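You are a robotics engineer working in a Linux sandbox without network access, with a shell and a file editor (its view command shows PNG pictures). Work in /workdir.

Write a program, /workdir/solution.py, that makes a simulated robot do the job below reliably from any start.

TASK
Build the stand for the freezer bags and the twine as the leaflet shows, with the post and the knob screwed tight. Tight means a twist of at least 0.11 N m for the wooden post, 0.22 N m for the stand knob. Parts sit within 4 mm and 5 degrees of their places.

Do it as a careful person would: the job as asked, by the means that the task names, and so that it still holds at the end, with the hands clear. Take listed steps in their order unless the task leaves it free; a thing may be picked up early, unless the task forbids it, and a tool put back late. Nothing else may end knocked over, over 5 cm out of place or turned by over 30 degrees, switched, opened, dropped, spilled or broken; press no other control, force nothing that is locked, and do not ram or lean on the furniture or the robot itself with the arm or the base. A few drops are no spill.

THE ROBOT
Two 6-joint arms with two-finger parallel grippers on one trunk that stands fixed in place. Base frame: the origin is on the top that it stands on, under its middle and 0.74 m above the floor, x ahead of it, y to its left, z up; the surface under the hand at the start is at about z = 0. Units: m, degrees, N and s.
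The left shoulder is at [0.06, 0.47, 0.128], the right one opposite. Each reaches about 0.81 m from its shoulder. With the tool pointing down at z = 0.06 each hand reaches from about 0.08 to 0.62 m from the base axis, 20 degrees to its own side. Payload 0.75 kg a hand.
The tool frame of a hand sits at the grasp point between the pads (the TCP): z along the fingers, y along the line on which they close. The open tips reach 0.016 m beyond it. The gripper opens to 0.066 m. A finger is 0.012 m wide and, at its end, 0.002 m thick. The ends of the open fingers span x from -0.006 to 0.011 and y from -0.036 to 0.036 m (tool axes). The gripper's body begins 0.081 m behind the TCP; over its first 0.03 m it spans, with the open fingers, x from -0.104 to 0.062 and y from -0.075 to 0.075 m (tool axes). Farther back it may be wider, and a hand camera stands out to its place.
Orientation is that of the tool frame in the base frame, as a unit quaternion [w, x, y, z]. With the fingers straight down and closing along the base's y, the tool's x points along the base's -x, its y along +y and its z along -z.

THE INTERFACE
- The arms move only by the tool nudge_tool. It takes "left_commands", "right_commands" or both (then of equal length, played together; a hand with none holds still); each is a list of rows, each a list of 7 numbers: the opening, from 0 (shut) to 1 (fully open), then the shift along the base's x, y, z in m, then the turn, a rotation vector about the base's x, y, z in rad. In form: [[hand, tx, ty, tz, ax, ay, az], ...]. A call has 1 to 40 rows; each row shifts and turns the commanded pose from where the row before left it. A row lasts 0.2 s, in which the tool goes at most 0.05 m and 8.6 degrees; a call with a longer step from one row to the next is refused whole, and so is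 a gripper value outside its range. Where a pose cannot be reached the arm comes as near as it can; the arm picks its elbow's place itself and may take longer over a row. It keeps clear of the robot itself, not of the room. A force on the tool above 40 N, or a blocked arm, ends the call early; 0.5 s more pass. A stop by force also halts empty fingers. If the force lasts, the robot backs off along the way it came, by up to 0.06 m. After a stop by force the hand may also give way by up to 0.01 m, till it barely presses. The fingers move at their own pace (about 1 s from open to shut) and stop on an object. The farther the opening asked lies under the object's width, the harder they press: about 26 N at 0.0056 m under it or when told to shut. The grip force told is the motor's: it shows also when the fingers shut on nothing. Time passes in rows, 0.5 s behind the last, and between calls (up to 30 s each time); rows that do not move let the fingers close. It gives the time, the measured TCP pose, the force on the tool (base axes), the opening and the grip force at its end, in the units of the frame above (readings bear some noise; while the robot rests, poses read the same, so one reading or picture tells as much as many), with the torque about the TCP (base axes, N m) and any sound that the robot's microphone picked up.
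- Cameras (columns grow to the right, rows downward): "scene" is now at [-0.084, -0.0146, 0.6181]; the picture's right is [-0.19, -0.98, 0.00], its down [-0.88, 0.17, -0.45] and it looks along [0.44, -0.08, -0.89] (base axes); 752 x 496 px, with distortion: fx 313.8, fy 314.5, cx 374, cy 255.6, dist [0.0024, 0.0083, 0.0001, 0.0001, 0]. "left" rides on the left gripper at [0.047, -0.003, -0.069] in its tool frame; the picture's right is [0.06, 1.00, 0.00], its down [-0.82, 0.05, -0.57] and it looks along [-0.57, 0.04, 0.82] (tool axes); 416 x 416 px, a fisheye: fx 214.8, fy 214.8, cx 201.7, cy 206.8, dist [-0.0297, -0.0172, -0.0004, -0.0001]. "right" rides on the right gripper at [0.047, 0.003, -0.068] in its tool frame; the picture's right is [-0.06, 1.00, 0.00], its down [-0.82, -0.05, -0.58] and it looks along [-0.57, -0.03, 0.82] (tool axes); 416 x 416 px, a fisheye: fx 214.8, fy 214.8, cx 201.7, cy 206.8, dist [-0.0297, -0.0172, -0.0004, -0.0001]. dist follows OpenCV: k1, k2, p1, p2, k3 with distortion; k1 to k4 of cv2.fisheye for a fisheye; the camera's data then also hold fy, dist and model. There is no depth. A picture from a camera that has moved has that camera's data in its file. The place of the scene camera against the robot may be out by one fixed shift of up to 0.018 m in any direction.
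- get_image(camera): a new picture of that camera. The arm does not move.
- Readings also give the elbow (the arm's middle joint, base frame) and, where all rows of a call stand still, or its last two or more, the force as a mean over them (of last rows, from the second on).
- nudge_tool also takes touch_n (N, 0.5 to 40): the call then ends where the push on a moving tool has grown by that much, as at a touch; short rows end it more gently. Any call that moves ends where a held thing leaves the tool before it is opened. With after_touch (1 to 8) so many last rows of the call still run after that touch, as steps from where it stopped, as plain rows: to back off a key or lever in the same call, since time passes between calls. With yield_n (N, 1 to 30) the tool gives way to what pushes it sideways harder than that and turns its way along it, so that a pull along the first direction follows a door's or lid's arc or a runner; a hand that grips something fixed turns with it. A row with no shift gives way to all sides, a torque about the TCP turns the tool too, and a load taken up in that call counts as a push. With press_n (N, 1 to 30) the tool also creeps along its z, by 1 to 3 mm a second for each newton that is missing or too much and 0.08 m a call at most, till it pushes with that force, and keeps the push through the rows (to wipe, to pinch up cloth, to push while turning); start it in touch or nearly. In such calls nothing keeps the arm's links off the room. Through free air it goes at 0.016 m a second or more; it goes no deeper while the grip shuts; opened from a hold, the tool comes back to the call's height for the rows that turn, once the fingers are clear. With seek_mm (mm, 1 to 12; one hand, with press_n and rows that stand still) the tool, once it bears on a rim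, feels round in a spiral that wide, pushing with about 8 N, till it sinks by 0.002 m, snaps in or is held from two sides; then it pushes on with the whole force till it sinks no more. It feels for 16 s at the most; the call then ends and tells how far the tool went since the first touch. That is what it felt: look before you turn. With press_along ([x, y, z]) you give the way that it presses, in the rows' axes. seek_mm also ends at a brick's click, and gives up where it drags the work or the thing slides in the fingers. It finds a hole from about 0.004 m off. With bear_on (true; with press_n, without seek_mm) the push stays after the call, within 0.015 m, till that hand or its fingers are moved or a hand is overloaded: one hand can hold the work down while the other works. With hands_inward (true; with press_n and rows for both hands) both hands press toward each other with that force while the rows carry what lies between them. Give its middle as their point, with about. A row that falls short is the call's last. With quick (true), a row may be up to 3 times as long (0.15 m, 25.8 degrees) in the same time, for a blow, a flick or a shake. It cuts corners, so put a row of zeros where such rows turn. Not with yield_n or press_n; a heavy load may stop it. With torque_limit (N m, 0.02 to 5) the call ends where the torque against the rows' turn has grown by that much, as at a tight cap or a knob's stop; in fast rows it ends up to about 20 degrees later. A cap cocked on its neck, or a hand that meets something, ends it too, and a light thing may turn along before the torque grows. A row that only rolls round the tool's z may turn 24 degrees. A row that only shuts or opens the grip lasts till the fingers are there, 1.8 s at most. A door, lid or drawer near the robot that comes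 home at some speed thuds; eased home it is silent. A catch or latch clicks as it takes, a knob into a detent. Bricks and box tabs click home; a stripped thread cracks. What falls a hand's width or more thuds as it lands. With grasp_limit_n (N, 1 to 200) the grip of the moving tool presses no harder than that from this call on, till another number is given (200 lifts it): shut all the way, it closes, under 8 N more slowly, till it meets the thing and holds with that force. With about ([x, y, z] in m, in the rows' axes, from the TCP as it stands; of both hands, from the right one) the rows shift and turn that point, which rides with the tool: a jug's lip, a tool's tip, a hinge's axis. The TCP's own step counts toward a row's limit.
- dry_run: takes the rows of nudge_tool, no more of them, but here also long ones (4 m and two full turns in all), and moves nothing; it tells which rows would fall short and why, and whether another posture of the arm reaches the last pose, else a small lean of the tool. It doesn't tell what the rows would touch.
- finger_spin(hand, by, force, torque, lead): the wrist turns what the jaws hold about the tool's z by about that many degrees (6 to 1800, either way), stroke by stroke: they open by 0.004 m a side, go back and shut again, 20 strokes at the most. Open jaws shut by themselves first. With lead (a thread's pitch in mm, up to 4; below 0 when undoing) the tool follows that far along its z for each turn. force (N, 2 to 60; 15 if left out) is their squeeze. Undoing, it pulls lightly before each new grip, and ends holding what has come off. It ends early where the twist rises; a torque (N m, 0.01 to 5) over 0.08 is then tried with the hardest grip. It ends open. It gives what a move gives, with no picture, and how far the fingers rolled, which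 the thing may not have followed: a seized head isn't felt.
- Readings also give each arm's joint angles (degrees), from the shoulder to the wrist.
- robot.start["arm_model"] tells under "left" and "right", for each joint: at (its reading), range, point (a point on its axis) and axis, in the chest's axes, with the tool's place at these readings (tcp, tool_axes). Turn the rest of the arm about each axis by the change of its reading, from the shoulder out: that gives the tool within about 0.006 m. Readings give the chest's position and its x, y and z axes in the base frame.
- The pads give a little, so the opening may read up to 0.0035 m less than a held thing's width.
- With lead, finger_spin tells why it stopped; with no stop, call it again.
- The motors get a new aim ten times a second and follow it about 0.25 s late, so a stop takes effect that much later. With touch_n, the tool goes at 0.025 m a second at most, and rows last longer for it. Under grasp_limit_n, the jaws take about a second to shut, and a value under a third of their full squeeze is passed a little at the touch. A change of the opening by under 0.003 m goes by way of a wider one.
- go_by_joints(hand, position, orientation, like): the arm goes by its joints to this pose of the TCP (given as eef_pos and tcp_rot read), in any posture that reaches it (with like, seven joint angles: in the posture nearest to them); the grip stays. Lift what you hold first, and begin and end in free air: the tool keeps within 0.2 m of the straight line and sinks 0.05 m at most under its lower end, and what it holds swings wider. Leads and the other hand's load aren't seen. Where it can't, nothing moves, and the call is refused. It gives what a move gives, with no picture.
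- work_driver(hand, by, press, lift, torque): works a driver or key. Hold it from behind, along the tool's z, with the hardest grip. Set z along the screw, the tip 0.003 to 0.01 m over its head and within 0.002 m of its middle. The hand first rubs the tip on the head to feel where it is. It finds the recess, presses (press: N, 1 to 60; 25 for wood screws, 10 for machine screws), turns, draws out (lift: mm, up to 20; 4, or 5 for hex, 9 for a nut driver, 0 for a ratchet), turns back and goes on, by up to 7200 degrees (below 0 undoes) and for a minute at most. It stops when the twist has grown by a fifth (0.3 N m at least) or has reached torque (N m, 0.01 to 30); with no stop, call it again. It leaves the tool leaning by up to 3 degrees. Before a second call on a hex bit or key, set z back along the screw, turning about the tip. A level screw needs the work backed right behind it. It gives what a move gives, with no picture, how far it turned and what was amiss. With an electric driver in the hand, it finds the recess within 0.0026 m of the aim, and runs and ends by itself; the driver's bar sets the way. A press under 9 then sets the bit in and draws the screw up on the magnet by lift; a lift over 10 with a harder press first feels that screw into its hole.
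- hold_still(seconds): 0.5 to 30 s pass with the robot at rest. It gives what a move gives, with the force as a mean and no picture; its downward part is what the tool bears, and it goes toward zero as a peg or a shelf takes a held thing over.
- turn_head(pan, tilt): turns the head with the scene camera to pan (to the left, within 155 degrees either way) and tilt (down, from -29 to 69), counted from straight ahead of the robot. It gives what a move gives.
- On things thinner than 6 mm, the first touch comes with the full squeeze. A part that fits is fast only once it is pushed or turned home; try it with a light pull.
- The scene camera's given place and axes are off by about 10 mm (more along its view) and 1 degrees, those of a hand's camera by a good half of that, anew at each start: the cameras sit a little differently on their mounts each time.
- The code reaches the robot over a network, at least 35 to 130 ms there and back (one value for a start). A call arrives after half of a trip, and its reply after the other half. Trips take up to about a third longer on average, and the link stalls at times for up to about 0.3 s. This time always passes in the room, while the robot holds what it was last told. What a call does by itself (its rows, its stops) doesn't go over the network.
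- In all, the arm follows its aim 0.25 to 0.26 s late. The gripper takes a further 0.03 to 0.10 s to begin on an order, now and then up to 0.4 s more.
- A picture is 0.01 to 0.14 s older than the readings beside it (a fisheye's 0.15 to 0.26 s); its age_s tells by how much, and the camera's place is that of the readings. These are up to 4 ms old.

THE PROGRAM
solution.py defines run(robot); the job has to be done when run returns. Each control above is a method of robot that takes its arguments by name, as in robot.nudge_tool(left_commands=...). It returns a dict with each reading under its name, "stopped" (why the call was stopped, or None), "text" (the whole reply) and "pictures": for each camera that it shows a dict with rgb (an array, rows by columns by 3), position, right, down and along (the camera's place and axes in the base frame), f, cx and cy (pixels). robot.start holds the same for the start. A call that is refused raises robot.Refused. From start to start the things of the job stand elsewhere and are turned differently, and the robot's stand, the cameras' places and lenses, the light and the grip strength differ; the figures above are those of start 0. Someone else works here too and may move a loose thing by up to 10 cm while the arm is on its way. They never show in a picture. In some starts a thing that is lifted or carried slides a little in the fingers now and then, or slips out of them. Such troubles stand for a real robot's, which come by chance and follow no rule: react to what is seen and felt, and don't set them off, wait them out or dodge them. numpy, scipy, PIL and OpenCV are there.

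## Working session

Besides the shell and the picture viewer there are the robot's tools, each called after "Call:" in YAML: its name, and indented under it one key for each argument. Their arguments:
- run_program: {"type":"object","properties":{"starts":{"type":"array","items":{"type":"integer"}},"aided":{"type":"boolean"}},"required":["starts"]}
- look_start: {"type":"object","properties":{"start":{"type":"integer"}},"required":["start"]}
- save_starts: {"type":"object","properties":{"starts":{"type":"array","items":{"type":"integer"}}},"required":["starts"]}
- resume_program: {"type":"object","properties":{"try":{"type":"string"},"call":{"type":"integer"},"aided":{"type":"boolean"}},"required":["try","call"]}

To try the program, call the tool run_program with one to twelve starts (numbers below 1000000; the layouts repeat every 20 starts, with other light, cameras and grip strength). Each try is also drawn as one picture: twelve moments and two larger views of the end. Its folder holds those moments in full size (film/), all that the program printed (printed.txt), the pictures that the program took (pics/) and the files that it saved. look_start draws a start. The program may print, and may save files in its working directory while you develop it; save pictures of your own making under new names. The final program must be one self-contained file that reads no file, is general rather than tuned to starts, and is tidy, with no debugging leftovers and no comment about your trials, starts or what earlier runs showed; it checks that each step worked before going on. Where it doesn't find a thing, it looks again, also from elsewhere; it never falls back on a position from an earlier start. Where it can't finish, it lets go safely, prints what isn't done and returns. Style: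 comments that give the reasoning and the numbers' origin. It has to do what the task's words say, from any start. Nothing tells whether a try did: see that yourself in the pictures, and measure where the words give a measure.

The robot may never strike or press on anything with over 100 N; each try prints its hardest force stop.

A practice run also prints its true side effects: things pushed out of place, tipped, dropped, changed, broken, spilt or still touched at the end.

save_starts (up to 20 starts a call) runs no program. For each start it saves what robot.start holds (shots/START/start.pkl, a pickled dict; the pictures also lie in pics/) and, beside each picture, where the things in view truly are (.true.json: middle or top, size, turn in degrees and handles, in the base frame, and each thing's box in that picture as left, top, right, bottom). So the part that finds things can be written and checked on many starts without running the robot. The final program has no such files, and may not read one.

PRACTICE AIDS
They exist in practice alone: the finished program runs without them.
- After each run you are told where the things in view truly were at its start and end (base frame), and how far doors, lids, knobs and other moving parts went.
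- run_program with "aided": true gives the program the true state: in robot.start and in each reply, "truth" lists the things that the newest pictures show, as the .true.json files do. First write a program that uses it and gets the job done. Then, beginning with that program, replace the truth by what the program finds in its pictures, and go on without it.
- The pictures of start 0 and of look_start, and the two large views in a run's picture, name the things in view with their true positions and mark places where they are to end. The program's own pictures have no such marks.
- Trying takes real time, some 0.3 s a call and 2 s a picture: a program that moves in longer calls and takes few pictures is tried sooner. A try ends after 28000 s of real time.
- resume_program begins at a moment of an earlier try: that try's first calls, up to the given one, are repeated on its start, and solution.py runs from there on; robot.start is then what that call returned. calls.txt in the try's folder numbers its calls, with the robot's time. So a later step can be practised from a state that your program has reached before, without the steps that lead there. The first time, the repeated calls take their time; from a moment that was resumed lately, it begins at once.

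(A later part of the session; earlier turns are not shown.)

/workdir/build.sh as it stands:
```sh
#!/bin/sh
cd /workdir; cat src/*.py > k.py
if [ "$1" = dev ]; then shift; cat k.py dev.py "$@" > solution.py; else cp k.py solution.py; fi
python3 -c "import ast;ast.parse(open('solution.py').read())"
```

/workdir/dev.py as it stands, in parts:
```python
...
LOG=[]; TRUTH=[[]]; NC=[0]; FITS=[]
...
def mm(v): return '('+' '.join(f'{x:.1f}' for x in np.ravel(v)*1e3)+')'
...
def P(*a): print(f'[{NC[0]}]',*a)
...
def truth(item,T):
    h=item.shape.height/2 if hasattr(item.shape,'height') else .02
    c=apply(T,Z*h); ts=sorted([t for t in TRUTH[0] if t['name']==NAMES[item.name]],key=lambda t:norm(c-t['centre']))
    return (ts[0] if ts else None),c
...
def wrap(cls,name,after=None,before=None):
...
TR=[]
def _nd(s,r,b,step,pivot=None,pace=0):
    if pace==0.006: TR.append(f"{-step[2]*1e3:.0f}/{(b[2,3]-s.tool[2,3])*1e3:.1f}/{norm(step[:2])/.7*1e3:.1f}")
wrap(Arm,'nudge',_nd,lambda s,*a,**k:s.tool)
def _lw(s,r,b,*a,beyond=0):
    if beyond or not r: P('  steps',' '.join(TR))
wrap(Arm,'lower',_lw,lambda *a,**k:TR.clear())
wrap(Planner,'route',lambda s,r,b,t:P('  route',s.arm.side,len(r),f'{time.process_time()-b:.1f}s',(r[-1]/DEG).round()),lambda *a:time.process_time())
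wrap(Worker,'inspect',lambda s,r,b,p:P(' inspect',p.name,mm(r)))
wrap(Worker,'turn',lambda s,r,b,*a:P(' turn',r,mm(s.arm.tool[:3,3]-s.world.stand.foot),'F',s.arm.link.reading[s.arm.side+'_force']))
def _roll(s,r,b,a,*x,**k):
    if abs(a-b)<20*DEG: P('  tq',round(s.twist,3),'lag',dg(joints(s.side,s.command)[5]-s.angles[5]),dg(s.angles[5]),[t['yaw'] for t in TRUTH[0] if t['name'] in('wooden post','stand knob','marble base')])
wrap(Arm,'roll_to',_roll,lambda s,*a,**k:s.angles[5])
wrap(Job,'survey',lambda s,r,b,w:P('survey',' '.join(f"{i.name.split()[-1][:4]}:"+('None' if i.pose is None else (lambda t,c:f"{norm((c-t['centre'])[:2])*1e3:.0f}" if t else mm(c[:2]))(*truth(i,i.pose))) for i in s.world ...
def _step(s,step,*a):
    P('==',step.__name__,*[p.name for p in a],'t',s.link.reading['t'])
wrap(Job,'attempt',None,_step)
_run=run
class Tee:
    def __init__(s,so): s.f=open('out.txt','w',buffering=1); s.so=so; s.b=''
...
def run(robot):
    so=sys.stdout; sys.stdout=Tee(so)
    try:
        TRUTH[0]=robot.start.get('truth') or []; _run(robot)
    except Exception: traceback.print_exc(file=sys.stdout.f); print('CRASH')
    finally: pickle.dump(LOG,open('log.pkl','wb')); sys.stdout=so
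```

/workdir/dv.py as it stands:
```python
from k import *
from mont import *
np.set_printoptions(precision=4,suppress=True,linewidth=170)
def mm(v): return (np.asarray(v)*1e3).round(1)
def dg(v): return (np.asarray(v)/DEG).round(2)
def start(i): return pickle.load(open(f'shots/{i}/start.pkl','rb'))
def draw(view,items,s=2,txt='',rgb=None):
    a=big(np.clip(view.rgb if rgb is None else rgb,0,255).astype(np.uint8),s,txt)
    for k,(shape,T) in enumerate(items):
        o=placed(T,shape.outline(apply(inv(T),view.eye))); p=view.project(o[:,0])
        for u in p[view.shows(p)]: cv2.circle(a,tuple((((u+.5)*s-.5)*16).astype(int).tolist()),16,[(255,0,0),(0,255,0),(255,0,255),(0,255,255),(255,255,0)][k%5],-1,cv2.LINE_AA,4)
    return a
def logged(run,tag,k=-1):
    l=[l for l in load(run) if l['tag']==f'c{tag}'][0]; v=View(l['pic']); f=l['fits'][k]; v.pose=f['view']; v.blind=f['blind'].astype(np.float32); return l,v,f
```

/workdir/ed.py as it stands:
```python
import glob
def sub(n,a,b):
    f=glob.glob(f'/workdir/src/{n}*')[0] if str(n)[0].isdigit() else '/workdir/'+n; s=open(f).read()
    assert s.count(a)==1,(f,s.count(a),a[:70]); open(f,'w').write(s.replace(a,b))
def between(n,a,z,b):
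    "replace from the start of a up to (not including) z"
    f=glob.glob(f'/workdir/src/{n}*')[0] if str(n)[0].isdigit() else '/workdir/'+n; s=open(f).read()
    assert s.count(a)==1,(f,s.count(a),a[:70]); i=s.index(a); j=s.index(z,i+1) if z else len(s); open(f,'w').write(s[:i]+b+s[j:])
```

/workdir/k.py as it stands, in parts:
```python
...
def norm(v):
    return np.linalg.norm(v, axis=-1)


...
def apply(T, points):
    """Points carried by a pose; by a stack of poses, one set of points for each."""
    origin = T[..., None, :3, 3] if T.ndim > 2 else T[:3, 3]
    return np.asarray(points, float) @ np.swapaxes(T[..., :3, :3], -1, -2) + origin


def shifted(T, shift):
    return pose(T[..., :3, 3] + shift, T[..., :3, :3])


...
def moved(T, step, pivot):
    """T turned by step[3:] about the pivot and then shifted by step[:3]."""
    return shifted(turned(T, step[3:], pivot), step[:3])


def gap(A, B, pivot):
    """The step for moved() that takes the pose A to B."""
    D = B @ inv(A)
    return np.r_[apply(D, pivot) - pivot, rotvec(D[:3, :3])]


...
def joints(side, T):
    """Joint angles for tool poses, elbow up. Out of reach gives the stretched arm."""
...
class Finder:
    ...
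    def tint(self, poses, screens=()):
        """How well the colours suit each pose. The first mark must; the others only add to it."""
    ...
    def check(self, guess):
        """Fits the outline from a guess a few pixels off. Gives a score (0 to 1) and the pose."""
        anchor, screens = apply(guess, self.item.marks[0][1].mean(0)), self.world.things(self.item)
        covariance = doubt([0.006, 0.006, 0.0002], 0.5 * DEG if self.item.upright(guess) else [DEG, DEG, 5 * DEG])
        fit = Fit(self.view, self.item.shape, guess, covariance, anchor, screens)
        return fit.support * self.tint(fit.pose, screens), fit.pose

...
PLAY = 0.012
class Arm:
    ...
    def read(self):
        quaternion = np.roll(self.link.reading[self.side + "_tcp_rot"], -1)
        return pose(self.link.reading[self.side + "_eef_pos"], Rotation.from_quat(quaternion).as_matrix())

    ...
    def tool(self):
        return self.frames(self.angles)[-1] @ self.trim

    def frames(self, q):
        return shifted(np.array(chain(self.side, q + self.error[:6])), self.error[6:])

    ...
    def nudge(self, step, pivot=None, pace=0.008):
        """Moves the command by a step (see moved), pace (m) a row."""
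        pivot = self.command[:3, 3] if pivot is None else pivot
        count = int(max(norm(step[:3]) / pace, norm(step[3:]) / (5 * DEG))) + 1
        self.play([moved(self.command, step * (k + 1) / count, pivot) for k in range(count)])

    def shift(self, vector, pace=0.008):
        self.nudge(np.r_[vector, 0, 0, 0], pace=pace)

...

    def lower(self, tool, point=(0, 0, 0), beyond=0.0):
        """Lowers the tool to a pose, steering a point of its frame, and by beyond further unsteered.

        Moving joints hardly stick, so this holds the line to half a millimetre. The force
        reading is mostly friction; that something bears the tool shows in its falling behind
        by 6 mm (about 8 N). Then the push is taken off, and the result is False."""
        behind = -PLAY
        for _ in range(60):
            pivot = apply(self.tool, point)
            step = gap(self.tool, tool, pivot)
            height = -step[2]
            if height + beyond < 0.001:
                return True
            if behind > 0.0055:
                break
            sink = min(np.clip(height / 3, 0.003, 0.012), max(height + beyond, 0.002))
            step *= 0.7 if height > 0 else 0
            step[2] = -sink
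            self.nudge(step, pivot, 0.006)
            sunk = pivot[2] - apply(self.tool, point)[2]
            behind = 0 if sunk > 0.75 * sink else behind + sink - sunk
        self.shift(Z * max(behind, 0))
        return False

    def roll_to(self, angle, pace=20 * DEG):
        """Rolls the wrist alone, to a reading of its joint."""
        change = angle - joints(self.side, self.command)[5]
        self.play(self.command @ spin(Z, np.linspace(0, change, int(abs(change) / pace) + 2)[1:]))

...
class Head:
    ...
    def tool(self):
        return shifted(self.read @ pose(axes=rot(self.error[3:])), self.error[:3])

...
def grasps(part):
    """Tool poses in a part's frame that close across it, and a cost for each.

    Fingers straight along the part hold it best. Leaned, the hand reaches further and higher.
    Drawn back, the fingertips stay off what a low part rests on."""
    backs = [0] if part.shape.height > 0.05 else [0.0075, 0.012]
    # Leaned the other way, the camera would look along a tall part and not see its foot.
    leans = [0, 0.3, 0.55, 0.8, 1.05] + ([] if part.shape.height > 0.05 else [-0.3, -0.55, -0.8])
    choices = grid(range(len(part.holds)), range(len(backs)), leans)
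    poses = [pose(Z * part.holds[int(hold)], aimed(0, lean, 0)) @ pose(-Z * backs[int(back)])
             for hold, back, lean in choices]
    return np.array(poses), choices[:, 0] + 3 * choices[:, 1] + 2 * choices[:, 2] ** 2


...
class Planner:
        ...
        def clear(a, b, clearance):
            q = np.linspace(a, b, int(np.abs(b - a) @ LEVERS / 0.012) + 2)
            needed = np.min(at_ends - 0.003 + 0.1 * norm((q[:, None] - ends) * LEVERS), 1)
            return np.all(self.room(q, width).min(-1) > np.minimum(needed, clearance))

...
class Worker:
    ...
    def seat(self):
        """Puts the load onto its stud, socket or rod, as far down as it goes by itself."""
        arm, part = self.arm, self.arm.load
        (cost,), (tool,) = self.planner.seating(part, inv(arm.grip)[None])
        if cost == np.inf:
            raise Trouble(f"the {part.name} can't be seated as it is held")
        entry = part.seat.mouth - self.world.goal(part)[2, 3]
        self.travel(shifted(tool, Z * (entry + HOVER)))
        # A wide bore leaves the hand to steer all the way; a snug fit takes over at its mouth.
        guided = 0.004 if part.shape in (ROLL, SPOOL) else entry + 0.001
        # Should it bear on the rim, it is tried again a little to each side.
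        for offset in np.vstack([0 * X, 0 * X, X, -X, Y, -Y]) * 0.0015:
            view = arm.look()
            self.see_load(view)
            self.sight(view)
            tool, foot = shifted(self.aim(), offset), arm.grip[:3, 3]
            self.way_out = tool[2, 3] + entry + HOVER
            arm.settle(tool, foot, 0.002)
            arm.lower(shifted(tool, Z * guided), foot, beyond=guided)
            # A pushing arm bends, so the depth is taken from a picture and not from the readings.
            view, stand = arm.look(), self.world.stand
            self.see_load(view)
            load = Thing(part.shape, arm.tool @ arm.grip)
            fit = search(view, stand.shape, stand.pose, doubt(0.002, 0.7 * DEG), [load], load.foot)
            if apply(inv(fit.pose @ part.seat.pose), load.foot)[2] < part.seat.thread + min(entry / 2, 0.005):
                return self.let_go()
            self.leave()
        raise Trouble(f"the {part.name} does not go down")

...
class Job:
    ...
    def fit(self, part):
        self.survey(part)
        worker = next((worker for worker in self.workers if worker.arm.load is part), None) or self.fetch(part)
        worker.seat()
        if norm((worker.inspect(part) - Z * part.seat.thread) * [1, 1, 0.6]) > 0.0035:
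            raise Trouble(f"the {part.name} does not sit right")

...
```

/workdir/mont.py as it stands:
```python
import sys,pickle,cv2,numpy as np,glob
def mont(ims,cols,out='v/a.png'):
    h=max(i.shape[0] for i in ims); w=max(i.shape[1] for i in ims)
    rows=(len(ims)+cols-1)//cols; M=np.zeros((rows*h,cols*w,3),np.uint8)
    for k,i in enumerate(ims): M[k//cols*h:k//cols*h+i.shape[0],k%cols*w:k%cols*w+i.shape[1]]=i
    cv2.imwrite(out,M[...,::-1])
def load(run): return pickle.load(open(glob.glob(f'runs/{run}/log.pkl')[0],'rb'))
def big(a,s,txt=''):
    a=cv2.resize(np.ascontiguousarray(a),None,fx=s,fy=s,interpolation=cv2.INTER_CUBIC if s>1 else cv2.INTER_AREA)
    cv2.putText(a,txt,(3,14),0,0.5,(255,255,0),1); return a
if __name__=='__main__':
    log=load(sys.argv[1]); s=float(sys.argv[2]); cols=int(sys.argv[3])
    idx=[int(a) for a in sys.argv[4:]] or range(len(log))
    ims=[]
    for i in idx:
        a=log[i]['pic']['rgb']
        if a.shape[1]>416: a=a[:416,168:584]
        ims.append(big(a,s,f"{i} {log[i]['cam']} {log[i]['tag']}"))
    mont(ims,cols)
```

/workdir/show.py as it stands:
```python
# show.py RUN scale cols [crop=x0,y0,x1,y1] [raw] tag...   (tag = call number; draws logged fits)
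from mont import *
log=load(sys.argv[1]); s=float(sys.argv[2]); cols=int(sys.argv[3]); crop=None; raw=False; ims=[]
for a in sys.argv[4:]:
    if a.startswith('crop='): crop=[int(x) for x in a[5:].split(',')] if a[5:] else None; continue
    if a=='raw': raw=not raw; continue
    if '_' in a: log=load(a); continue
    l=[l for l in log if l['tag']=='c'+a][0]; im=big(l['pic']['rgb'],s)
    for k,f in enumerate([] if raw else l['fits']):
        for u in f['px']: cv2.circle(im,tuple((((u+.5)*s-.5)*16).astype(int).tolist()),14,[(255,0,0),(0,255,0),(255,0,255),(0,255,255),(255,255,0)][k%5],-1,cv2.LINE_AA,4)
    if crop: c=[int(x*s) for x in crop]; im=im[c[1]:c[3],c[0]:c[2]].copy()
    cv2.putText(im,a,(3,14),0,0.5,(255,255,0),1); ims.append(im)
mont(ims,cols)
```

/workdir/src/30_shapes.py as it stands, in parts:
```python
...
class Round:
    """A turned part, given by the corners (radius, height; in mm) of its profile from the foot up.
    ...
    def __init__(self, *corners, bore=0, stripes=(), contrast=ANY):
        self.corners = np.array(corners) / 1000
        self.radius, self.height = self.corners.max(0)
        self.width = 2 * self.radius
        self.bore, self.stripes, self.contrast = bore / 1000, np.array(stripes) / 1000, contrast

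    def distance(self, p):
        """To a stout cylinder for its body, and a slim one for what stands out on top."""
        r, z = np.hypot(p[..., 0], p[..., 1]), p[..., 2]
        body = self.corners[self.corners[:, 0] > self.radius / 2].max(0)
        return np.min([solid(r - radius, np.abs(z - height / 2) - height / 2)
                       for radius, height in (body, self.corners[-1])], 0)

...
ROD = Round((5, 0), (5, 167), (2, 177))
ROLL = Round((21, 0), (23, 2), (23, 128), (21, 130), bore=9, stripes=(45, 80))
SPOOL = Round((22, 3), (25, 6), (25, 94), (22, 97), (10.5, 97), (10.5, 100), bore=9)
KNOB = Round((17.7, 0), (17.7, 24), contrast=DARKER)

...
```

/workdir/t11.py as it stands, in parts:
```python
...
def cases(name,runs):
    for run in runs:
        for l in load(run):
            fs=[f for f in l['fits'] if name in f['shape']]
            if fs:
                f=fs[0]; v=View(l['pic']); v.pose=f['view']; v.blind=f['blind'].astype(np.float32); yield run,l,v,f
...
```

```bash
cd /workdir && python3 -c "
from mont import *
for t in load('023_start1')[2]['truth']: print({k:v for k,v in t.items() if k not in ('box','centre','boxes')})" | cut -c1-200; grep -n 'spool' runs/023_start1/out.txt | head -3 >/dev/null; python3 - <<'EOF'
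from t11 import *
C={l['tag'][1:]:(l,v,f) for _,l,v,f in cases('SPOOL',['023_start1'])}
ims=[big(C[a][0]['pic']['rgb'][0:300,50:370],1.25,a) for a in ('648','668','717')]
mont(ims,3)
EOF
```

```text
{'name': 'marble base', 'size': [0.216, 0.104, 0.04], 'yaw': -138.0, 'tilt': 0, 'foot_top_z': [0.0, 0.04]}
{'name': 'pointed rod', 'size': [0.01, 0.01, 0.177], 'yaw': -78.0, 'tilt': 0, 'foot_top_z': [0.004, 0.181]}
{'name': 'pointed rod', 'size': [0.01, 0.01, 0.177], 'yaw': -78.0, 'tilt': 0, 'foot_top_z': [0.004, 0.181]}
{'name': 'freezer bag roll', 'size': [0.046, 0.046, 0.13], 'yaw': -129.0, 'tilt': 0, 'foot_top_z': [0.004, 0.134]}
{'name': 'twine spool', 'size': [0.05, 0.05, 0.1], 'yaw': 8.0, 'tilt': 0, 'foot_top_z': [0.0, 0.1]}
{'name': 'wooden yoke', 'size': [0.168, 0.036, 0.01], 'yaw': -89.0, 'tilt': 0, 'foot_top_z': [0.016, 0.026]}
{'name': 'wooden post', 'size': [0.024, 0.024, 0.162], 'yaw': 102.0, 'tilt': 0, 'foot_top_z': [0.004, 0.166]}
{'name': 'stand knob', 'size': [0.036, 0.036, 0.024], 'yaw': -177.0, 'tilt': 0, 'foot_top_z': [0.0, 0.024]}
{'name': 'post tray', 'size': [0.2, 0.19, 0.034], 'yaw': -78.0, 'tilt': 0, 'foot_top_z': [0.0, 0.034]}
{'name': 'refill tray', 'size': [0.21, 0.19, 0.02], 'yaw': -89.0, 'tilt': 0, 'foot_top_z': [0.0, 0.02]}
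{'name': 'blue dish cloth', 'corners': [[0.198, -0.81, 0.012], [0.249, -0.858, 0.002], [0.389, -0.782, 0.001], [0.253, -0.657, 0.001]], 'top_z': 0.069, 'own_corners': [[0.385, -0.808, 0.004], [0.338, 
```

View /workdir/v/a.png

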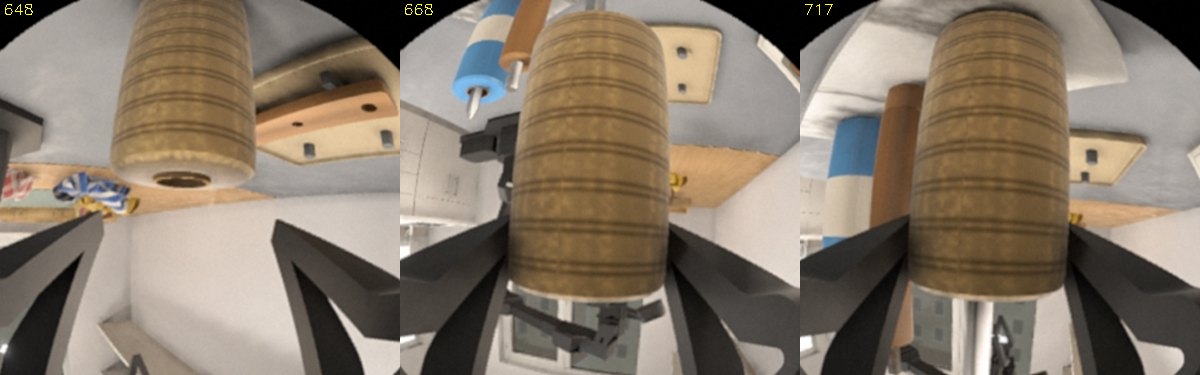

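```bash
cd /workdir && cat > e1.py <<'EOF'
from ed import *
between(30,'ROLL = Round','KNOB = Round','''ROLL = Round((21.5, 1), (23.3, 3.5), (23.3, 126.5), (21.5, 129), (10, 130), bore=8.7, stripes=(46, 79))
SPOOL = Round((21, 2.5), (25, 6), (25, 94), (21, 97.5), (10, 100), bore=9)
''')
sub(40,'return fit.support * self.tint(fit.pose, screens), fit.pose','''# The tilt only makes up for the camera's error; the thing itself rests as it did.
        return fit.support * self.tint(fit.pose, screens), moved(guess, fit.step * [1, 1, 0, 0, 0, 1], anchor)''')
between(50,'    def lower(','    def roll_to','''    def lower(self, tool, point=(0, 0, 0)):
        """Lowers the tool to a pose, steering a point of its frame.

        Moving joints hardly stick, so this holds the line to half a millimetre. The force
        reading is mostly friction; that something bears the tool shows in its falling behind
        by 6 mm (about 8 N). Then the push is taken off, and the result is False."""
        behind = -PLAY
        for _ in range(60):
            pivot = apply(self.tool, point)
            step = gap(self.tool, tool, pivot)
            height = -step[2]
            if height < 0.001:
                return True
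            if behind > 0.009:
                break
            sink = min(np.clip(height / 3, 0.003, 0.012), max(height, 0.002))
            self.nudge(np.r_[0.7 * step[:2], -sink, 0.7 * step[3:]], pivot, 0.006)
            sunk = pivot[2] - apply(self.tool, point)[2]
            behind = 0 if sunk > 0.5 * sink else behind + sink - sunk
        self.shift(Z * max(behind, 0))
        return False

''')
sub(60,'+ 2 * choices[:, 2] ** 2','+ 5 * choices[:, 2] ** 2')
sub(70,'''        # A wide bore leaves the hand to steer all the way; a snug fit takes over at its mouth.
        guided = 0.004 if part.shape in (ROLL, SPOOL) else entry + 0.001
''','')
sub(70,'arm.lower(shifted(tool, Z * guided), foot, beyond=guided)','arm.lower(tool, foot)')
between('dev.py','def _nd(','wrap(Planner','''LAGS=[]
def _nd(s,r,b,step,pivot=None,pace=0):
    if pace==0.006:
        TR.append(f"{-step[2]*1e3:.0f}/{(b[2,3]-s.tool[2,3])*1e3:.1f}/{norm(step[:2])/.7*1e3:.1f}/{s.link.reading[s.side+'_force'][2]:.0f}")
        LAGS.append(dict(n=NC[0],side=s.side,q=s.angles,cmd=joints(s.side,s.command),sink=-step[2],sunk=b[2,3]-s.tool[2,3],F=s.link.reading[s.side+'_force'],load=s.load and s.load.name,sag=s.command[2,3]-s.read[2,3]))
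wrap(Arm,'nudge',_nd,lambda s,*a,**k:s.tool)
def _lw(s,r,b,*a):
    if s.load or not r: P('  steps',' '.join(TR[-12:]))
wrap(Arm,'lower',_lw,lambda *a,**k:TR.clear())
HELD={}
def _pl(s,r,b,c):
    if not s.load or not TRUTH[0]: HELD.pop(s.side,None); return
    t,_=truth(s.load,s.tool@s.grip)
    if not t: return
    c=apply(inv(s.frames(s.angles)[-1]),t['centre']); o=HELD.get(s.side); HELD[s.side]=c,t['tilt']
    if o is not None and (norm(c-o[0])>.006 or abs(c-o[0])[2]>.003): P(' SLIDE',s.load.name,mm(c-o[0]),'tilt',o[1],t['tilt'],'w',s.width,'rows',len(c))
wrap(Arm,'play',lambda s,r,b,c:_pl(s,r,b,c))
''')
sub('dev.py',"pickle.dump(LOG,open('log.pkl','wb'));","pickle.dump(LOG,open('log.pkl','wb')); pickle.dump(LAGS,open('lags.pkl','wb'));")
EOF
python3 e1.py && ./build.sh dev && cat t8.py && timeout 500 python3 t8.py 21 22 23 2>&1 | tail -8 | cut -c1-250
```

```text
# offline: survey + plan feasibility on the 20 logged surveys
from dv import *
import time
N={'marble base':'marble base','post':'wooden post','bag roll':'freezer bag roll','twine spool':'twine spool','yoke':'wooden yoke','knob':'stand knob','post tray':'post tray','refill tray':'refill tray','leaflet':'bag stand leaflet','rod':'pointed rod'}
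class Fake:
    Refused=ZeroDivisionError
    def __init__(s,l): s.l=l; s.start=l['r']
    def hold_still(s,**k): return s.l['r']
    def turn_head(s,**k): raise Trouble('turn')
    def get_image(s,camera): return {'pictures':{camera:s.l['pic']}}
def surveyed(f):
    l=load(f[5:])[0]; J=Job(Fake(l)); Worker.withdraw=lambda s:None
    t=[t for t in l['truth'] if 'marble' in t['name']][0]; J.world.stand.pose=pose(np.array(t['centre'])*FLAT,rot(Z*(t['yaw']%180)*DEG))
    try: J.survey(J.world.stand)
    except Trouble as t: print(t)
    return l,J
fs=sorted(glob.glob('runs/019_*')+glob.glob('runs/020_*'))
if len(sys.argv)>1: fs=[f for f in fs if f[-2:] in sys.argv[1:]]
if __name__=='__main__':
  ims=[]; keep={}
  for f in fs:
    t0=time.time(); l,J=surveyed(f); W=J.world; out=[]; v=J.head.look(0,J.arms); t0=time.time()-t0
    for it in W.items:
        T=it.pose
        if T is None: out.append(it.name+' NONE'); continue
        ts=[t for t in l['truth'] if t['name']==N[it.name]]; s=Finder(v,it,W).check(T)[0]
        e=min([norm((apply(T,Y*.0965) if it.name=='leaflet' else T[:3,3])[:2]-t['centre'][:2]) for t in ts]+[.999])
        y=(heading(T[:3,0])/DEG-ts[0]['yaw']+180)%360-180 if ts and it in W.trays else 0
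        out.append(f"{it.name.split()[-1][:2]} {s*100:.0f} {e*1e3:.0f}".replace('999','-')+(f' Y{y:.0f}' if abs(y)>4 else ''))
    keep[f[-2:]]=[i.pose for i in W.items]
    print(f[-2:],'|'.join(out),f'{t0:.0f}s'); ims.append(draw(v,[(i.shape,i.pose) for i in W.things()],1,f[-2:],v.rgb+v.blind[...,None]*[50,0,0]))
  mont(ims[:2],2)
  if len(keep)==20: pickle.dump(keep,open('v/worlds.pkl','wb'))
                        ~~~^^^^^^^^^
  File "/workdir/k.py", line 1446, in __init__
    self.link, self.world = Link(robot), World()
                                         ~~~~~^^
  File "/workdir/k.py", line 701, in __init__
    shoulder, tip = BASE_TOP + POST.body, SOCKET_FLOOR + ROD.height
                               ^^^^^^^^^
AttributeError: 'Round' object has no attribute 'body'
```

```bash
cd /workdir && python3 - <<'EOF'
from ed import *
sub(30,'''        self.width = 2 * self.radius
''','''        self.width = 2 * self.radius
        self.body = self.corners[self.corners[:, 0] > 0.35 * self.radius, 1].max()  # its height without a stud
''')
sub(30,'''        body = self.corners[self.corners[:, 0] > self.radius / 2].max(0)
''','')
sub(30,'in (body, self.corners[-1])','in ((self.radius, self.body), self.corners[-1])')
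sub(30,'''        """To a stout cylinder for its body, and a slim one for what stands out on top."""
''','')
EOF
./build.sh dev && timeout 500 python3 t8.py 21 22 23 2>&1 | tail -8 | cut -c1-250
```

```text
21 ba 87 0|ro 87 5|tr 78 2|tr 100 4|le 88 -|po 78 1|ro 93 2|ro 93 3|sp 76 4|yo 99 3|kn 100 3 4s
22 ba 93 0|ro 92 7|tr 78 6|tr 100 5|le 95 -|po 96 4|ro 85 6|ro 91 6|sp 87 3|yo 97 3|kn 100 2 4s
23 ba 98 0|ro 89 1|tr 68 6|tr 97 3|le 99 -|po 75 3|ro 87 6|ro 88 6|sp 89 2|yo 98 2|kn 100 3 3s
```

View /workdir/v/a.png

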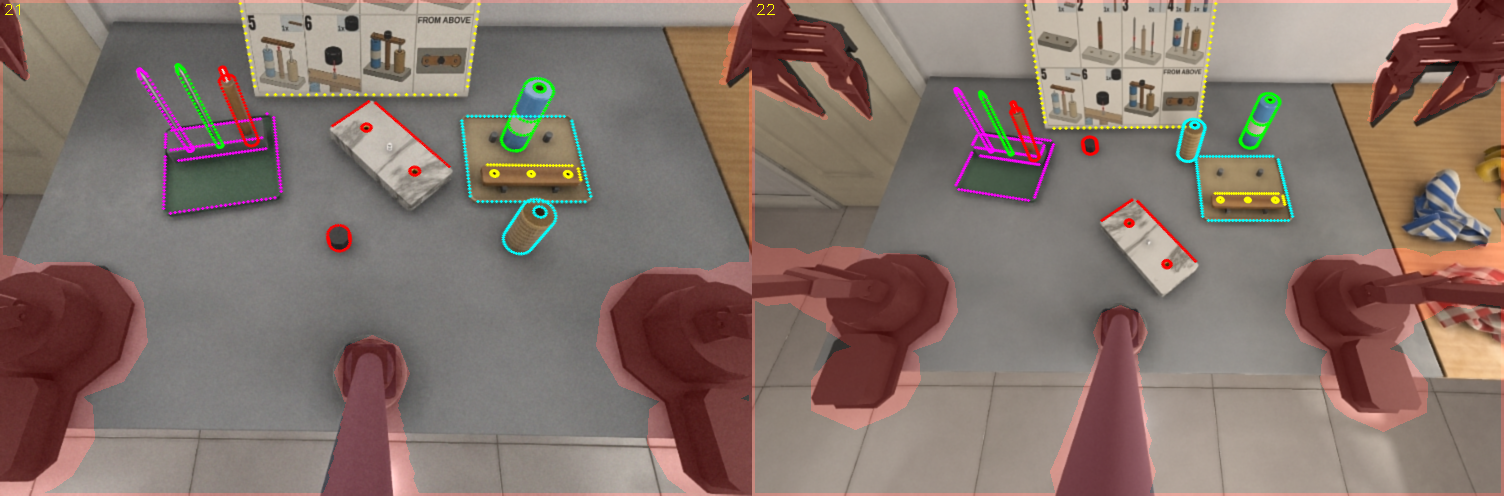

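Call:
run_program:
  starts: [0,1,2,3,6,7]
  aided: true

```text
start 0: the program ran to its end; ended at 576 s after 497 calls; force stops 0; side effects: bs rod0 is still touched; picture: runs/024_start0/film.png
truly, at the start (base frame, m): marble base middle [0.208, -0.012, 0.02], turned -177.0 degrees; pointed rod middle [0.341, 0.272, 0.093], turned -80.0 degrees; pointed rod middle [0.351, 0.219, 0.093], turned -80.0 degrees; freezer bag roll middle [0.209, -0.163, 0.065], turned -21.0 degrees; twine spool middle [0.383, -0.13, 0.05], turned -17.0 degrees; wooden yoke middle [0.273, -0.363, 0.021], turned -96.0 degrees; wooden post middle [0.362, 0.16, 0.085], turned 100.0 degrees; stand knob middle [0.438, -0.03, 0.012], turned 102.0 degrees; post tray middle [0.312, 0.208, 0.017], turned -80.0 degrees; bag stand leaflet middle [0.591, -0.084, 0.133], turned -91.0 degrees; refill tray middle [0.322, -0.368, 0.01], turned -96.0 degrees
truly, at the end (base frame, m): marble base middle [0.208, -0.012, 0.02], turned -177.0 degrees; pointed rod middle [0.274, -0.015, 0.134], turned -130.0 degrees; pointed rod middle [0.144, -0.015, 0.095], turned -104.0 degrees; freezer bag roll middle [0.209, -0.163, 0.065], turned -21.0 degrees; twine spool middle [0.383, -0.13, 0.05], turned -17.0 degrees; wooden yoke middle [0.273, -0.363, 0.021], turned -96.0 degrees; wooden post middle [0.208, -0.012, 0.107], turned -16.0 degrees; stand knob middle [0.438, -0.03, 0.012], turned 102.0 degrees; post tray middle [0.312, 0.208, 0.017], turned -80.0 degrees; refill tray middle [0.322, -0.368, 0.01], turned -96.0 degrees; bag stand leaflet middle [0.591, -0.084, 0.133], turned -91.0 degrees
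[317] Trying again, since the rod does not go down
[442] Trying again, since the rod does not go down
[490] Trying again, since the rod does not show in the fingers
[497] Given up, since the rod does not show in the fingers

start 1: the program ran to its end; ended at 412 s after 298 calls; force stops 0; side effects: none; picture: runs/024_start1/film.png
truly, at the start (base frame, m): marble base middle [0.386, -0.028, 0.02], turned -138.0 degrees; pointed rod middle [0.395, 0.341, 0.093], turned -78.0 degrees; pointed rod middle [0.406, 0.288, 0.093], turned -78.0 degrees; freezer bag roll middle [0.423, -0.258, 0.069], turned -129.0 degrees; twine spool middle [0.22, -0.242, 0.05], turned 8.0 degrees; wooden yoke middle [0.337, -0.272, 0.021], turned -89.0 degrees; wooden post middle [0.418, 0.229, 0.085], turned 102.0 degrees; stand knob middle [0.216, 0.055, 0.012], turned -177.0 degrees; post tray middle [0.367, 0.276, 0.017], turned -78.0 degrees; refill tray middle [0.387, -0.271, 0.01], turned -89.0 degrees; bag stand leaflet middle [0.628, 0.029, 0.133], turned -89.0 degrees
truly, at the end (base frame, m): marble base middle [0.312, -0.039, 0.02], turned -148.0 degrees; pointed rod middle [0.395, 0.341, 0.093], turned -78.0 degrees; pointed rod middle [0.258, -0.073, 0.095], turned -168.0 degrees; freezer bag roll middle [0.423, -0.258, 0.069], turned -129.0 degrees; twine spool middle [0.22, -0.242, 0.05], turned 8.0 degrees; wooden yoke middle [0.337, -0.272, 0.021], turned -89.0 degrees; wooden post middle [0.312, -0.039, 0.107], turned -16.0 degrees; stand knob middle [0.216, 0.055, 0.012], turned -177.0 degrees; post tray middle [0.367, 0.276, 0.017], turned -78.0 degrees; refill tray middle [0.387, -0.271, 0.01], turned -89.0 degrees; bag stand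 leaflet middle [0.628, 0.029, 0.133], turned -89.0 degrees; blue dish cloth middle [0.29, -0.748, 0.019], its own corners [[0.385, -0.808, 0.004], [0.338, -0.716, 0.002], [0.253, -0.657, 0.001], [0.249, -0.858, 0.002]], 26% lying open
[281] Trying again, since the rod does not sit right
[290] Trying again, since the rod is not where it was
[298] Given up, since the rod is not where it was

start 2: the program ran to its end; ended at 324 s after 243 calls; force stops 0; side effects: bs rod1 is still touched; picture: runs/024_start2/film.png
truly, at the start (base frame, m): marble base middle [0.189, -0.057, 0.02], turned 39.0 degrees; pointed rod middle [0.461, 0.344, 0.093], turned -99.0 degrees; pointed rod middle [0.453, 0.29, 0.093], turned -99.0 degrees; freezer bag roll middle [0.509, -0.337, 0.065], turned -100.0 degrees; twine spool middle [0.457, -0.165, 0.05], turned -24.0 degrees; wooden yoke middle [0.305, -0.295, 0.021], turned -90.0 degrees; wooden post middle [0.443, 0.231, 0.085], turned 81.0 degrees; stand knob middle [0.477, 0.087, 0.012], turned -170.0 degrees; refill tray middle [0.355, -0.295, 0.01], turned -90.0 degrees; post tray middle [0.413, 0.293, 0.017], turned -99.0 degrees; bag stand leaflet middle [0.644, 0.006, 0.133], turned -88.0 degrees
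truly, at the end (base frame, m): marble base middle [0.189, -0.057, 0.02], turned 39.0 degrees; pointed rod middle [0.461, 0.344, 0.093], turned -99.0 degrees; pointed rod middle [0.27, 0.418, 0.226], turned -83.0 degrees; freezer bag roll middle [0.509, -0.337, 0.065], turned -100.0 degrees; twine spool middle [0.457, -0.165, 0.05], turned -24.0 degrees; wooden yoke middle [0.305, -0.295, 0.021], turned -90.0 degrees; wooden post middle [0.189, -0.057, 0.107], turned -29.0 degrees; stand knob middle [0.477, 0.087, 0.012], turned -170.0 degrees; refill tray middle [0.355, -0.295, 0.01], turned -90.0 degrees; post tray middle [0.413, 0.293, 0.017], turned -99.0 degrees; blue dish cloth middle [0.29, -0.748, 0.019], its own corners [[0.385, -0.808, 0.004], [0.338, -0.716, 0.002], [0.253, -0.657, 0.001], [0.249, -0.858, 0.002]], 26% lying open
[236] Trying again, since the rod can't be seated as it is held
[241] Trying again, since the rod can't be seated as it is held
[243] Given up, since the rod can't be seated as it is held

start 3: the program ran to its end; ended at 678 s after 544 calls; force stops 0; side effects: bs rod0 is still touched; picture: runs/024_start3/film.png
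truly, at the start (base frame, m): marble base middle [0.267, 0.013, 0.02], turned -67.0 degrees; pointed rod middle [0.338, 0.4, 0.093], turned -76.0 degrees; pointed rod middle [0.352, 0.347, 0.093], turned -76.0 degrees; freezer bag roll middle [0.418, -0.075, 0.065], turned -156.0 degrees; twine spool middle [0.109, -0.29, 0.05], turned -11.0 degrees; wooden yoke middle [0.284, -0.284, 0.021], turned -93.0 degrees; wooden post middle [0.366, 0.289, 0.085], turned 104.0 degrees; stand knob middle [0.425, 0.104, 0.012], turned 61.0 degrees; post tray middle [0.314, 0.334, 0.017], turned -76.0 degrees; bag stand leaflet middle [0.575, 0.018, 0.133], turned -89.0 degrees; refill tray middle [0.334, -0.286, 0.01], turned -93.0 degrees
truly, at the end (base frame, m): marble base middle [0.191, -0.052, 0.02], turned -73.0 degrees; pointed rod middle [0.172, 0.012, 0.135], turned -132.0 degrees; pointed rod middle [0.209, -0.113, 0.095], turned -171.0 degrees; freezer bag roll middle [0.418, -0.075, 0.065], turned -156.0 degrees; twine spool middle [0.109, -0.29, 0.05], turned -11.0 degrees; wooden yoke middle [0.284, -0.284, 0.021], turned -93.0 degrees; wooden post middle [0.191, -0.052, 0.107], turned -36.0 degrees; stand knob middle [0.425, 0.104, 0.012], turned 61.0 degrees; refill tray middle [0.334, -0.286, 0.01], turned -93.0 degrees; blue dish cloth middle [0.24, -0.698, 0.019], its own corners [[0.335, -0.759, 0.004], [0.288, -0.667, 0.002], [0.203, -0.607, 0.001], [0.198, -0.808, 0.002]], 26% lying open; bag stand leaflet middle [0.575, 0.018, 0.133], turned -89.0 degrees; post tray middle [0.314, 0.334, 0.017], turned -76.0 degrees
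[27] Trying again, since the base is not where it was
[395] Trying again, since the rod does not go down
[471] Trying again, since the rod does not go down
[544] Given up, since the rod does not go down

start 6: the program ran to its end; ended at 496 s after 421 calls; force stops 0; side effects: bs rod0 is still touched; picture: runs/024_start6/film.png
truly, at the start (base frame, m): marble base middle [0.169, 0.029, 0.02], turned 75.0 degrees; pointed rod middle [0.236, 0.328, 0.093], turned -95.0 degrees; pointed rod middle [0.231, 0.274, 0.093], turned -95.0 degrees; freezer bag roll middle [-0.073, -0.171, 0.065], turned -53.0 degrees; twine spool middle [0.237, -0.26, 0.054], turned -8.0 degrees; wooden yoke middle [0.138, -0.236, 0.021], turned -93.0 degrees; wooden post middle [0.225, 0.215, 0.085], turned 85.0 degrees; stand knob middle [0.369, 0.447, 0.012], turned 179.0 degrees; bag stand leaflet middle [0.422, -0.019, 0.133], turned -86.0 degrees; refill tray middle [0.188, -0.239, 0.01], turned -93.0 degrees; post tray middle [0.191, 0.274, 0.017], turned -95.0 degrees
truly, at the end (base frame, m): marble base middle [0.169, 0.03, 0.02], turned 75.0 degrees; pointed rod middle [0.191, 0.081, 0.113], turned -137.0 degrees; pointed rod middle [0.152, -0.032, 0.095], turned -96.0 degrees; freezer bag roll middle [-0.073, -0.171, 0.065], turned -53.0 degrees; twine spool middle [0.237, -0.26, 0.054], turned -8.0 degrees; wooden yoke middle [0.138, -0.236, 0.021], turned -93.0 degrees; wooden post middle [0.169, 0.03, 0.107], turned 70.0 degrees; stand knob middle [0.369, 0.447, 0.012], turned 179.0 degrees; post tray middle [0.191, 0.274, 0.017], turned -95.0 degrees; bag stand leaflet middle [0.422, -0.019, 0.133], turned -86.0 degrees; refill tray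 middle [0.188, -0.239, 0.01], turned -93.0 degrees; blue dish cloth middle [0.09, -0.698, 0.019], its own corners [[0.185, -0.759, 0.004], [0.138, -0.667, 0.002], [0.053, -0.607, 0.001], [0.048, -0.808, 0.002]], 26% lying open
[358] Trying again, since the rod does not go down
[378] Trying again, since the rod does not show in the fingers
[421] Given up, since the rod does not show in the fingers

start 7: the program ran to its end; ended at 745 s after 634 calls; force stops 0; side effects: bs yoke is still touched; picture: runs/024_start7/film.png
truly, at the start (base frame, m): marble base middle [0.277, 0.049, 0.02], turned -174.0 degrees; pointed rod middle [0.295, 0.313, 0.093], turned -90.0 degrees; pointed rod middle [0.295, 0.259, 0.093], turned -90.0 degrees; freezer bag roll middle [0.234, -0.074, 0.065], turned 22.0 degrees; twine spool middle [0.392, -0.375, 0.05], turned 43.0 degrees; wooden yoke middle [0.198, -0.273, 0.021], turned -91.0 degrees; wooden post middle [0.295, 0.199, 0.085], turned 90.0 degrees; stand knob middle [0.389, 0.364, 0.012], turned -20.0 degrees; post tray middle [0.255, 0.255, 0.017], turned -90.0 degrees; bag stand leaflet middle [0.531, -0.101, 0.133], turned -89.0 degrees; refill tray middle [0.248, -0.273, 0.01], turned -91.0 degrees
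truly, at the end (base frame, m): marble base middle [0.276, 0.051, 0.02], turned -175.0 degrees; pointed rod middle [0.339, 0.056, 0.095], turned -99.0 degrees; freezer bag roll middle [0.34, 0.058, 0.091], turned 71.0 degrees; twine spool middle [0.213, 0.048, 0.076], turned 4.0 degrees; wooden yoke middle [0.273, 0.054, 0.206], turned 4.0 degrees; wooden post middle [0.276, 0.051, 0.107], turned 94.0 degrees; stand knob middle [0.389, 0.364, 0.012], turned -20.0 degrees; post tray middle [0.255, 0.255, 0.017], turned -90.0 degrees; bag stand leaflet middle [0.531, -0.101, 0.133], turned -89.0 degrees; refill tray middle [0.248, -0.273, 0.01], turned -91.0 degrees
[298] Trying again, since the rod does not go down
[530] Trying again, since the twine spool is not where it was
[620] Trying again, since the base is not where it was
[627] Trying again, since the base is not where it was
[634] Given up, since the base is not where it was
```

```bash
cd /workdir && cat > lg.sh <<'EOF'
#!/bin/sh
# lg.sh RUN from to [regex] [width]
awk -v a=$2 -v b=$3 'match($0,/^\[[0-9]+\]/){n=substr($0,2,RLENGTH-2)+0} n>=a&&n<=b' runs/$1/out.txt | grep -E "${4:-.}" | grep -v -E "${6:- tq | route }" | cut -c1-${5:-150}
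EOF
chmod +x lg.sh; grep -h SLIDE runs/024_*/out.txt | head -20; ./lg.sh 024_start0 205 275; echo; ./lg.sh 024_start2 210 243 'spot|load'
```

```text
[73]  SLIDE post (-5.8 1.8 0.8) tilt 1 7 w 0.0226 rows 3
[74]  SLIDE post (-1.6 7.2 1.4) tilt 7 1 w 0.0226 rows 3
[325]  SLIDE rod (-3.2 -0.4 18.9) tilt 0 0 w 0.0091 rows 3
[396]  SLIDE rod (-2.6 2.2 4.3) tilt 15 5 w 0.0091 rows 3
[621]  SLIDE yoke (6.4 -3.7 1.5) tilt 1 31 w 0.035 rows 3
[625]  SLIDE yoke (-8.7 3.4 1.1) tilt 31 0 w 0.035 rows 3
[628]  SLIDE yoke (6.6 -3.8 2.0) tilt 0 30 w 0.035 rows 3
[632]  SLIDE yoke (-6.9 4.8 -2.0) tilt 30 1 w 0.035 rows 3
[211]  turn True (-2.2 1.0 145.7) F [1.2, 2.8, 1.1]
[215]  sight right True 0.85:103 moved (-0.1 0.1) err(-2.6 4.9 0.0) tilt0 z0.0 trim (0.3 0.2 0.2) <-0.1 0.1 0.1>
[215]  spot post 0.93:82 moved (-0.1 0.1 -0.4) <0.2 -0.1> err(-2.7 5.0 -0.4) tilt0 z0.026
[215]  inspect post (-0.1 0.1 -0.4)
[215] == fit rod t 283.5
[219]  sight head True 0.95:175 moved (-0.5 0.1) err(-3.0 5.0 0.0) tilt0 z0.0 trim (-0.0 0.2 -0.2) <-0.0 0.0 -0.0>
[219] survey base:6 roll:7 tray:10 tray:11 rod:10 rod:11 spoo:8 yoke:9 knob:9
[224]  spot rod 0.85:46 moved (3.2 4.8 -0.1) <-0.2 -0.4> err(-6.9 7.5 -0.6) tilt0 z0.004
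[235]   lower True 8 off (0.5 0.2 0.6) <-0.1 0.1 -0.1>
[237]  spot rod 0.90:49 moved (1.4 -0.0 0.4) <0.1 0.1> err(-5.5 7.5 -0.2) tilt0 z0.004
[240]   lower True 3 off (-0.5 -0.3 -0.7) <-0.3 -0.0 0.2>
[244]  load 0.81:40/0.83:41 w 0.009 slid (0.1 -0.9 0.5) <-0.1 0.1 0.0> err(-7.7 8.6 -0.9) tilt0 z0.06
[248]  load 0.88:44/0.81:40 w 0.009 slid (-0.5 0.0 -0.2) <0.1 -0.9 -0.0> err(-3.3 5.7 -2.3) tilt0 z0.041
[248]  sight left True 0.94:178 moved (0.1 0.9) err(-2.9 5.9 0.0) tilt0 z0.0 trim (-0.4 0.2 0.2) <0.1 0.1 0.0>
[254]   lower False 5 off (-0.8 4.2 15.4) <-0.5 -0.0 -0.2>
[254]   steps 11/6.7/0.7/1 9/9.6/5.2/8 6/0.0/3.8/12 6/1.8/4.1/15
[256]  load 0.69:34/0.64:32 w 0.009 slid (-0.1 -0.1 0.2) <-0.4 -0.9 -0.0> err(-2.3 7.2 -4.3) tilt4 z0.025
[259]  load 0.69:34/0.76:38 w 0.009 slid (0.1 -0.5 0.2) <-0.1 1.5 0.0> err(-3.0 9.2 -5.0) tilt3 z0.051
[259]  sight left True 0.90:177 moved (-0.1 0.2) err(-3.0 6.1 0.0) tilt0 z0.0 trim (-0.2 0.1 0.1) <0.0 0.1 -0.0>
[265]   lower False 5 off (-0.1 2.4 18.0) <0.2 -0.0 0.1>
[265]   steps 12/18.0/1.4/1 8/7.1/1.6/4 5/0.1/0.2/8 5/0.1/0.8/11
[267]  load 0.84:42/0.84:42 w 0.009 slid (-0.5 0.3 -0.6) <0.3 -0.1 -0.0> err(-2.9 7.0 -3.7) tilt3 z0.028
[270]  load 0.79:40/0.75:38 w 0.009 slid (0.2 -0.1 0.3) <0.3 1.7 0.0> err(-2.7 8.7 -4.7) tilt4 z0.05
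[270]  sight left True 0.92:184 moved (-0.1 0.2) err(-3.1 6.3 0.0) tilt0 z0.0 trim (-0.2 0.1 0.1) <0.0 0.1 0.0>

[217]  spot rod 0.78:42 moved (6.1 1.3 -0.1) <-0.3 -0.4> err(-6.3 2.4 -0.6) tilt0 z0.004
[230]  spot rod 0.66:35 moved (0.0 -0.4 -0.2) <-0.2 0.3> err(-6.3 2.0 -0.9) tilt0 z0.004
[236]  load 0.68:38/0.94:49 w 0.0091 slid (-3.0 0.2 1.0) <-0.1 -9.2 0.0> err(4.3 -0.4 -0.1) tilt1 z0.058
```

```bash
cd /workdir && python3 show.py 024_start2 2.8 4 crop=150,0,270,330 230 236 raw 236 024_start0 248
```

```text
(no output)
```

View /workdir/v/a.png

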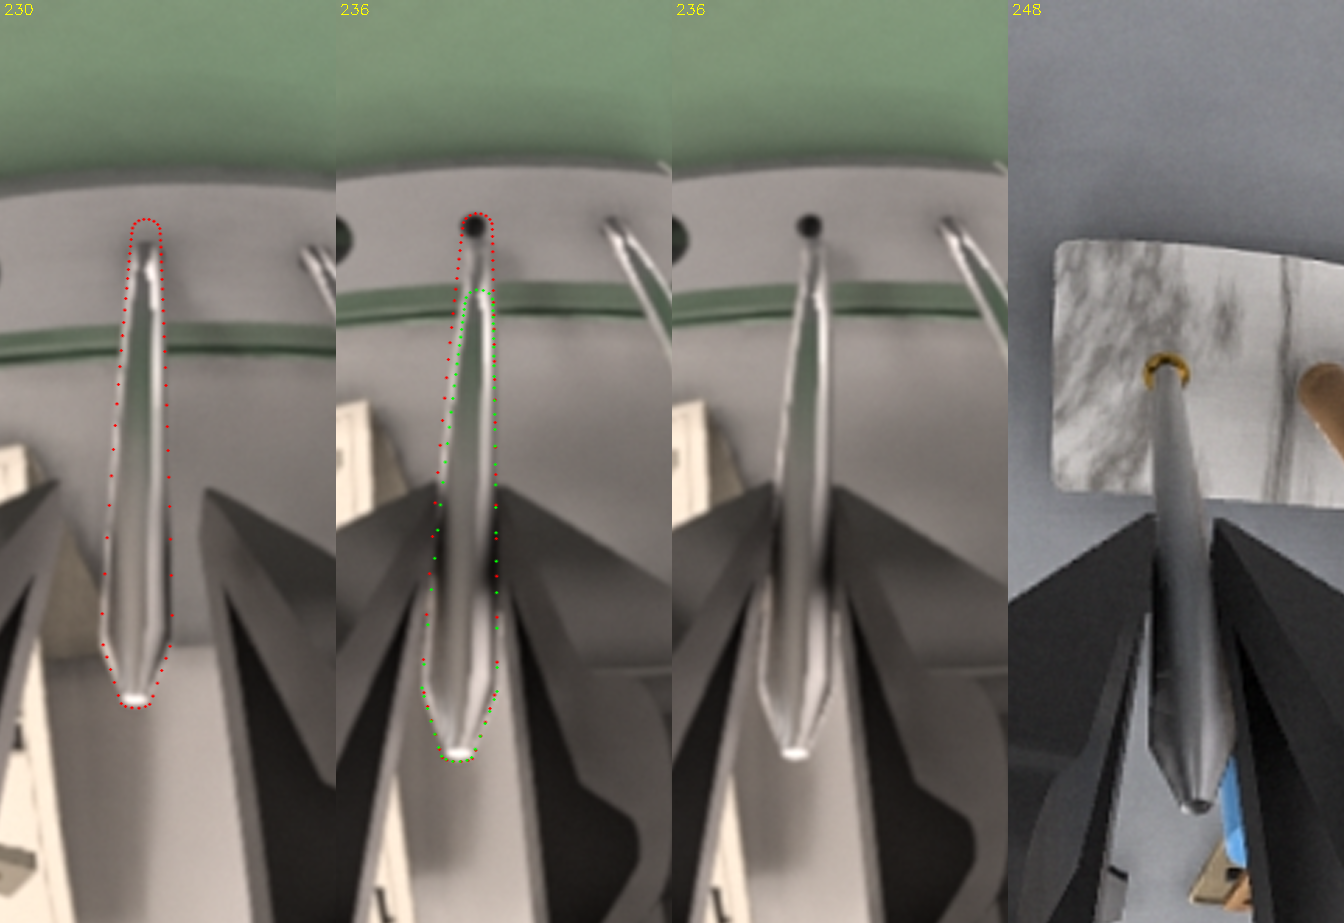

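```bash
cd /workdir && grep SLIDE runs/024_*/out.txt | cut -c1-40 | head -4; ./lg.sh 024_start3 318 345 'spot|load|steps|SLIDE|lower' 140;  ./lg.sh 024_start1 255 282 'spot|load|steps|SLIDE|lower|insp' 140; python3 show.py 024_start0 3.4 5 crop=165,100,255,310 256 259 270 raw 259 270
```

```text
runs/024_start0/out.txt:[73]  SLIDE post
runs/024_start0/out.txt:[74]  SLIDE post
runs/024_start3/out.txt:[325]  SLIDE rod
runs/024_start3/out.txt:[396]  SLIDE rod
[319]   lower True 8 off (-0.3 -0.2 0.8) <0.1 -0.2 -0.2>
[321]  spot rod 0.74:40 moved (0.7 0.0 0.0) <-0.6 0.5> err(-0.4 -0.1 -0.6) tilt0 z0.004
[323]   lower True 2 off (-0.1 0.6 0.7) <-0.1 -0.0 -0.2>
[325]  SLIDE rod (-3.2 -0.4 18.9) tilt 0 0 w 0.0091 rows 3
[327]  load 0.65:30/0.78:36 w 0.0091 slid (4.9 -1.1 7.8) <-1.0 -8.4 -0.1> err(0.4 -0.4 11.5) tilt0 z0.048
[331]  load 0.75:33/0.69:32 w 0.0091 slid (0.9 0.2 0.4) <-0.4 -1.4 0.0> err(2.5 3.5 8.3) tilt7 z0.031
[337]   lower False 4 off (0.9 1.6 27.3) <-0.1 0.3 0.2>
[337]   steps 9/0.5/0.3/8 9/0.2/2.8/12 9/0.1/4.0/17
[339]  load 0.77:34/0.71:31 w 0.0091 slid (0.2 -0.2 0.1) <-0.3 -0.1 -0.1> err(3.1 5.3 7.8) tilt9 z0.026
[342]  load 0.86:37/0.87:39 w 0.0091 slid (0.1 0.3 -0.1) <0.7 -0.6 0.2> err(3.6 4.4 7.8) tilt9 z0.038
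[257]   lower True 3 off (-0.7 -0.2 -1.8) <0.0 -0.0 0.0>
[261]  load 0.88:52/0.89:50 w 0.0086 slid (0.9 0.2 0.8) <0.1 -0.4 -0.1> err(-2.6 1.4 -0.6) tilt2 z0.061
[266]  load 0.85:50/0.85:50 w 0.0086 slid (-0.2 -0.1 -0.2) <0.1 -0.2 -0.0> err(-6.3 1.8 -1.9) tilt1 z0.038
[275]   lower True 7 off (0.0 0.9 -1.2) <-0.2 0.1 -0.1>
[275]   steps 10/9.7/1.3/0 7/5.3/1.0/1 5/2.6/0.5/0 4/4.1/0.4/1 3/4.1/0.4/1 3/0.5/0.8/-1 3/4.6/0.5/-1
[277]  load 0.75:43/0.81:47 w 0.0086 slid (-0.4 0.0 0.2) <-0.2 -2.9 0.1> err(-5.1 -0.5 -1.7) tilt2 z0.006
[281]  spot rod 0.87:49 moved (0.6 -0.6 0.2) <-0.8 2.3> err(-5.7 1.1 -1.5) tilt0 z0.006
[281]  inspect rod (-0.2 -3.5 -1.0)
```

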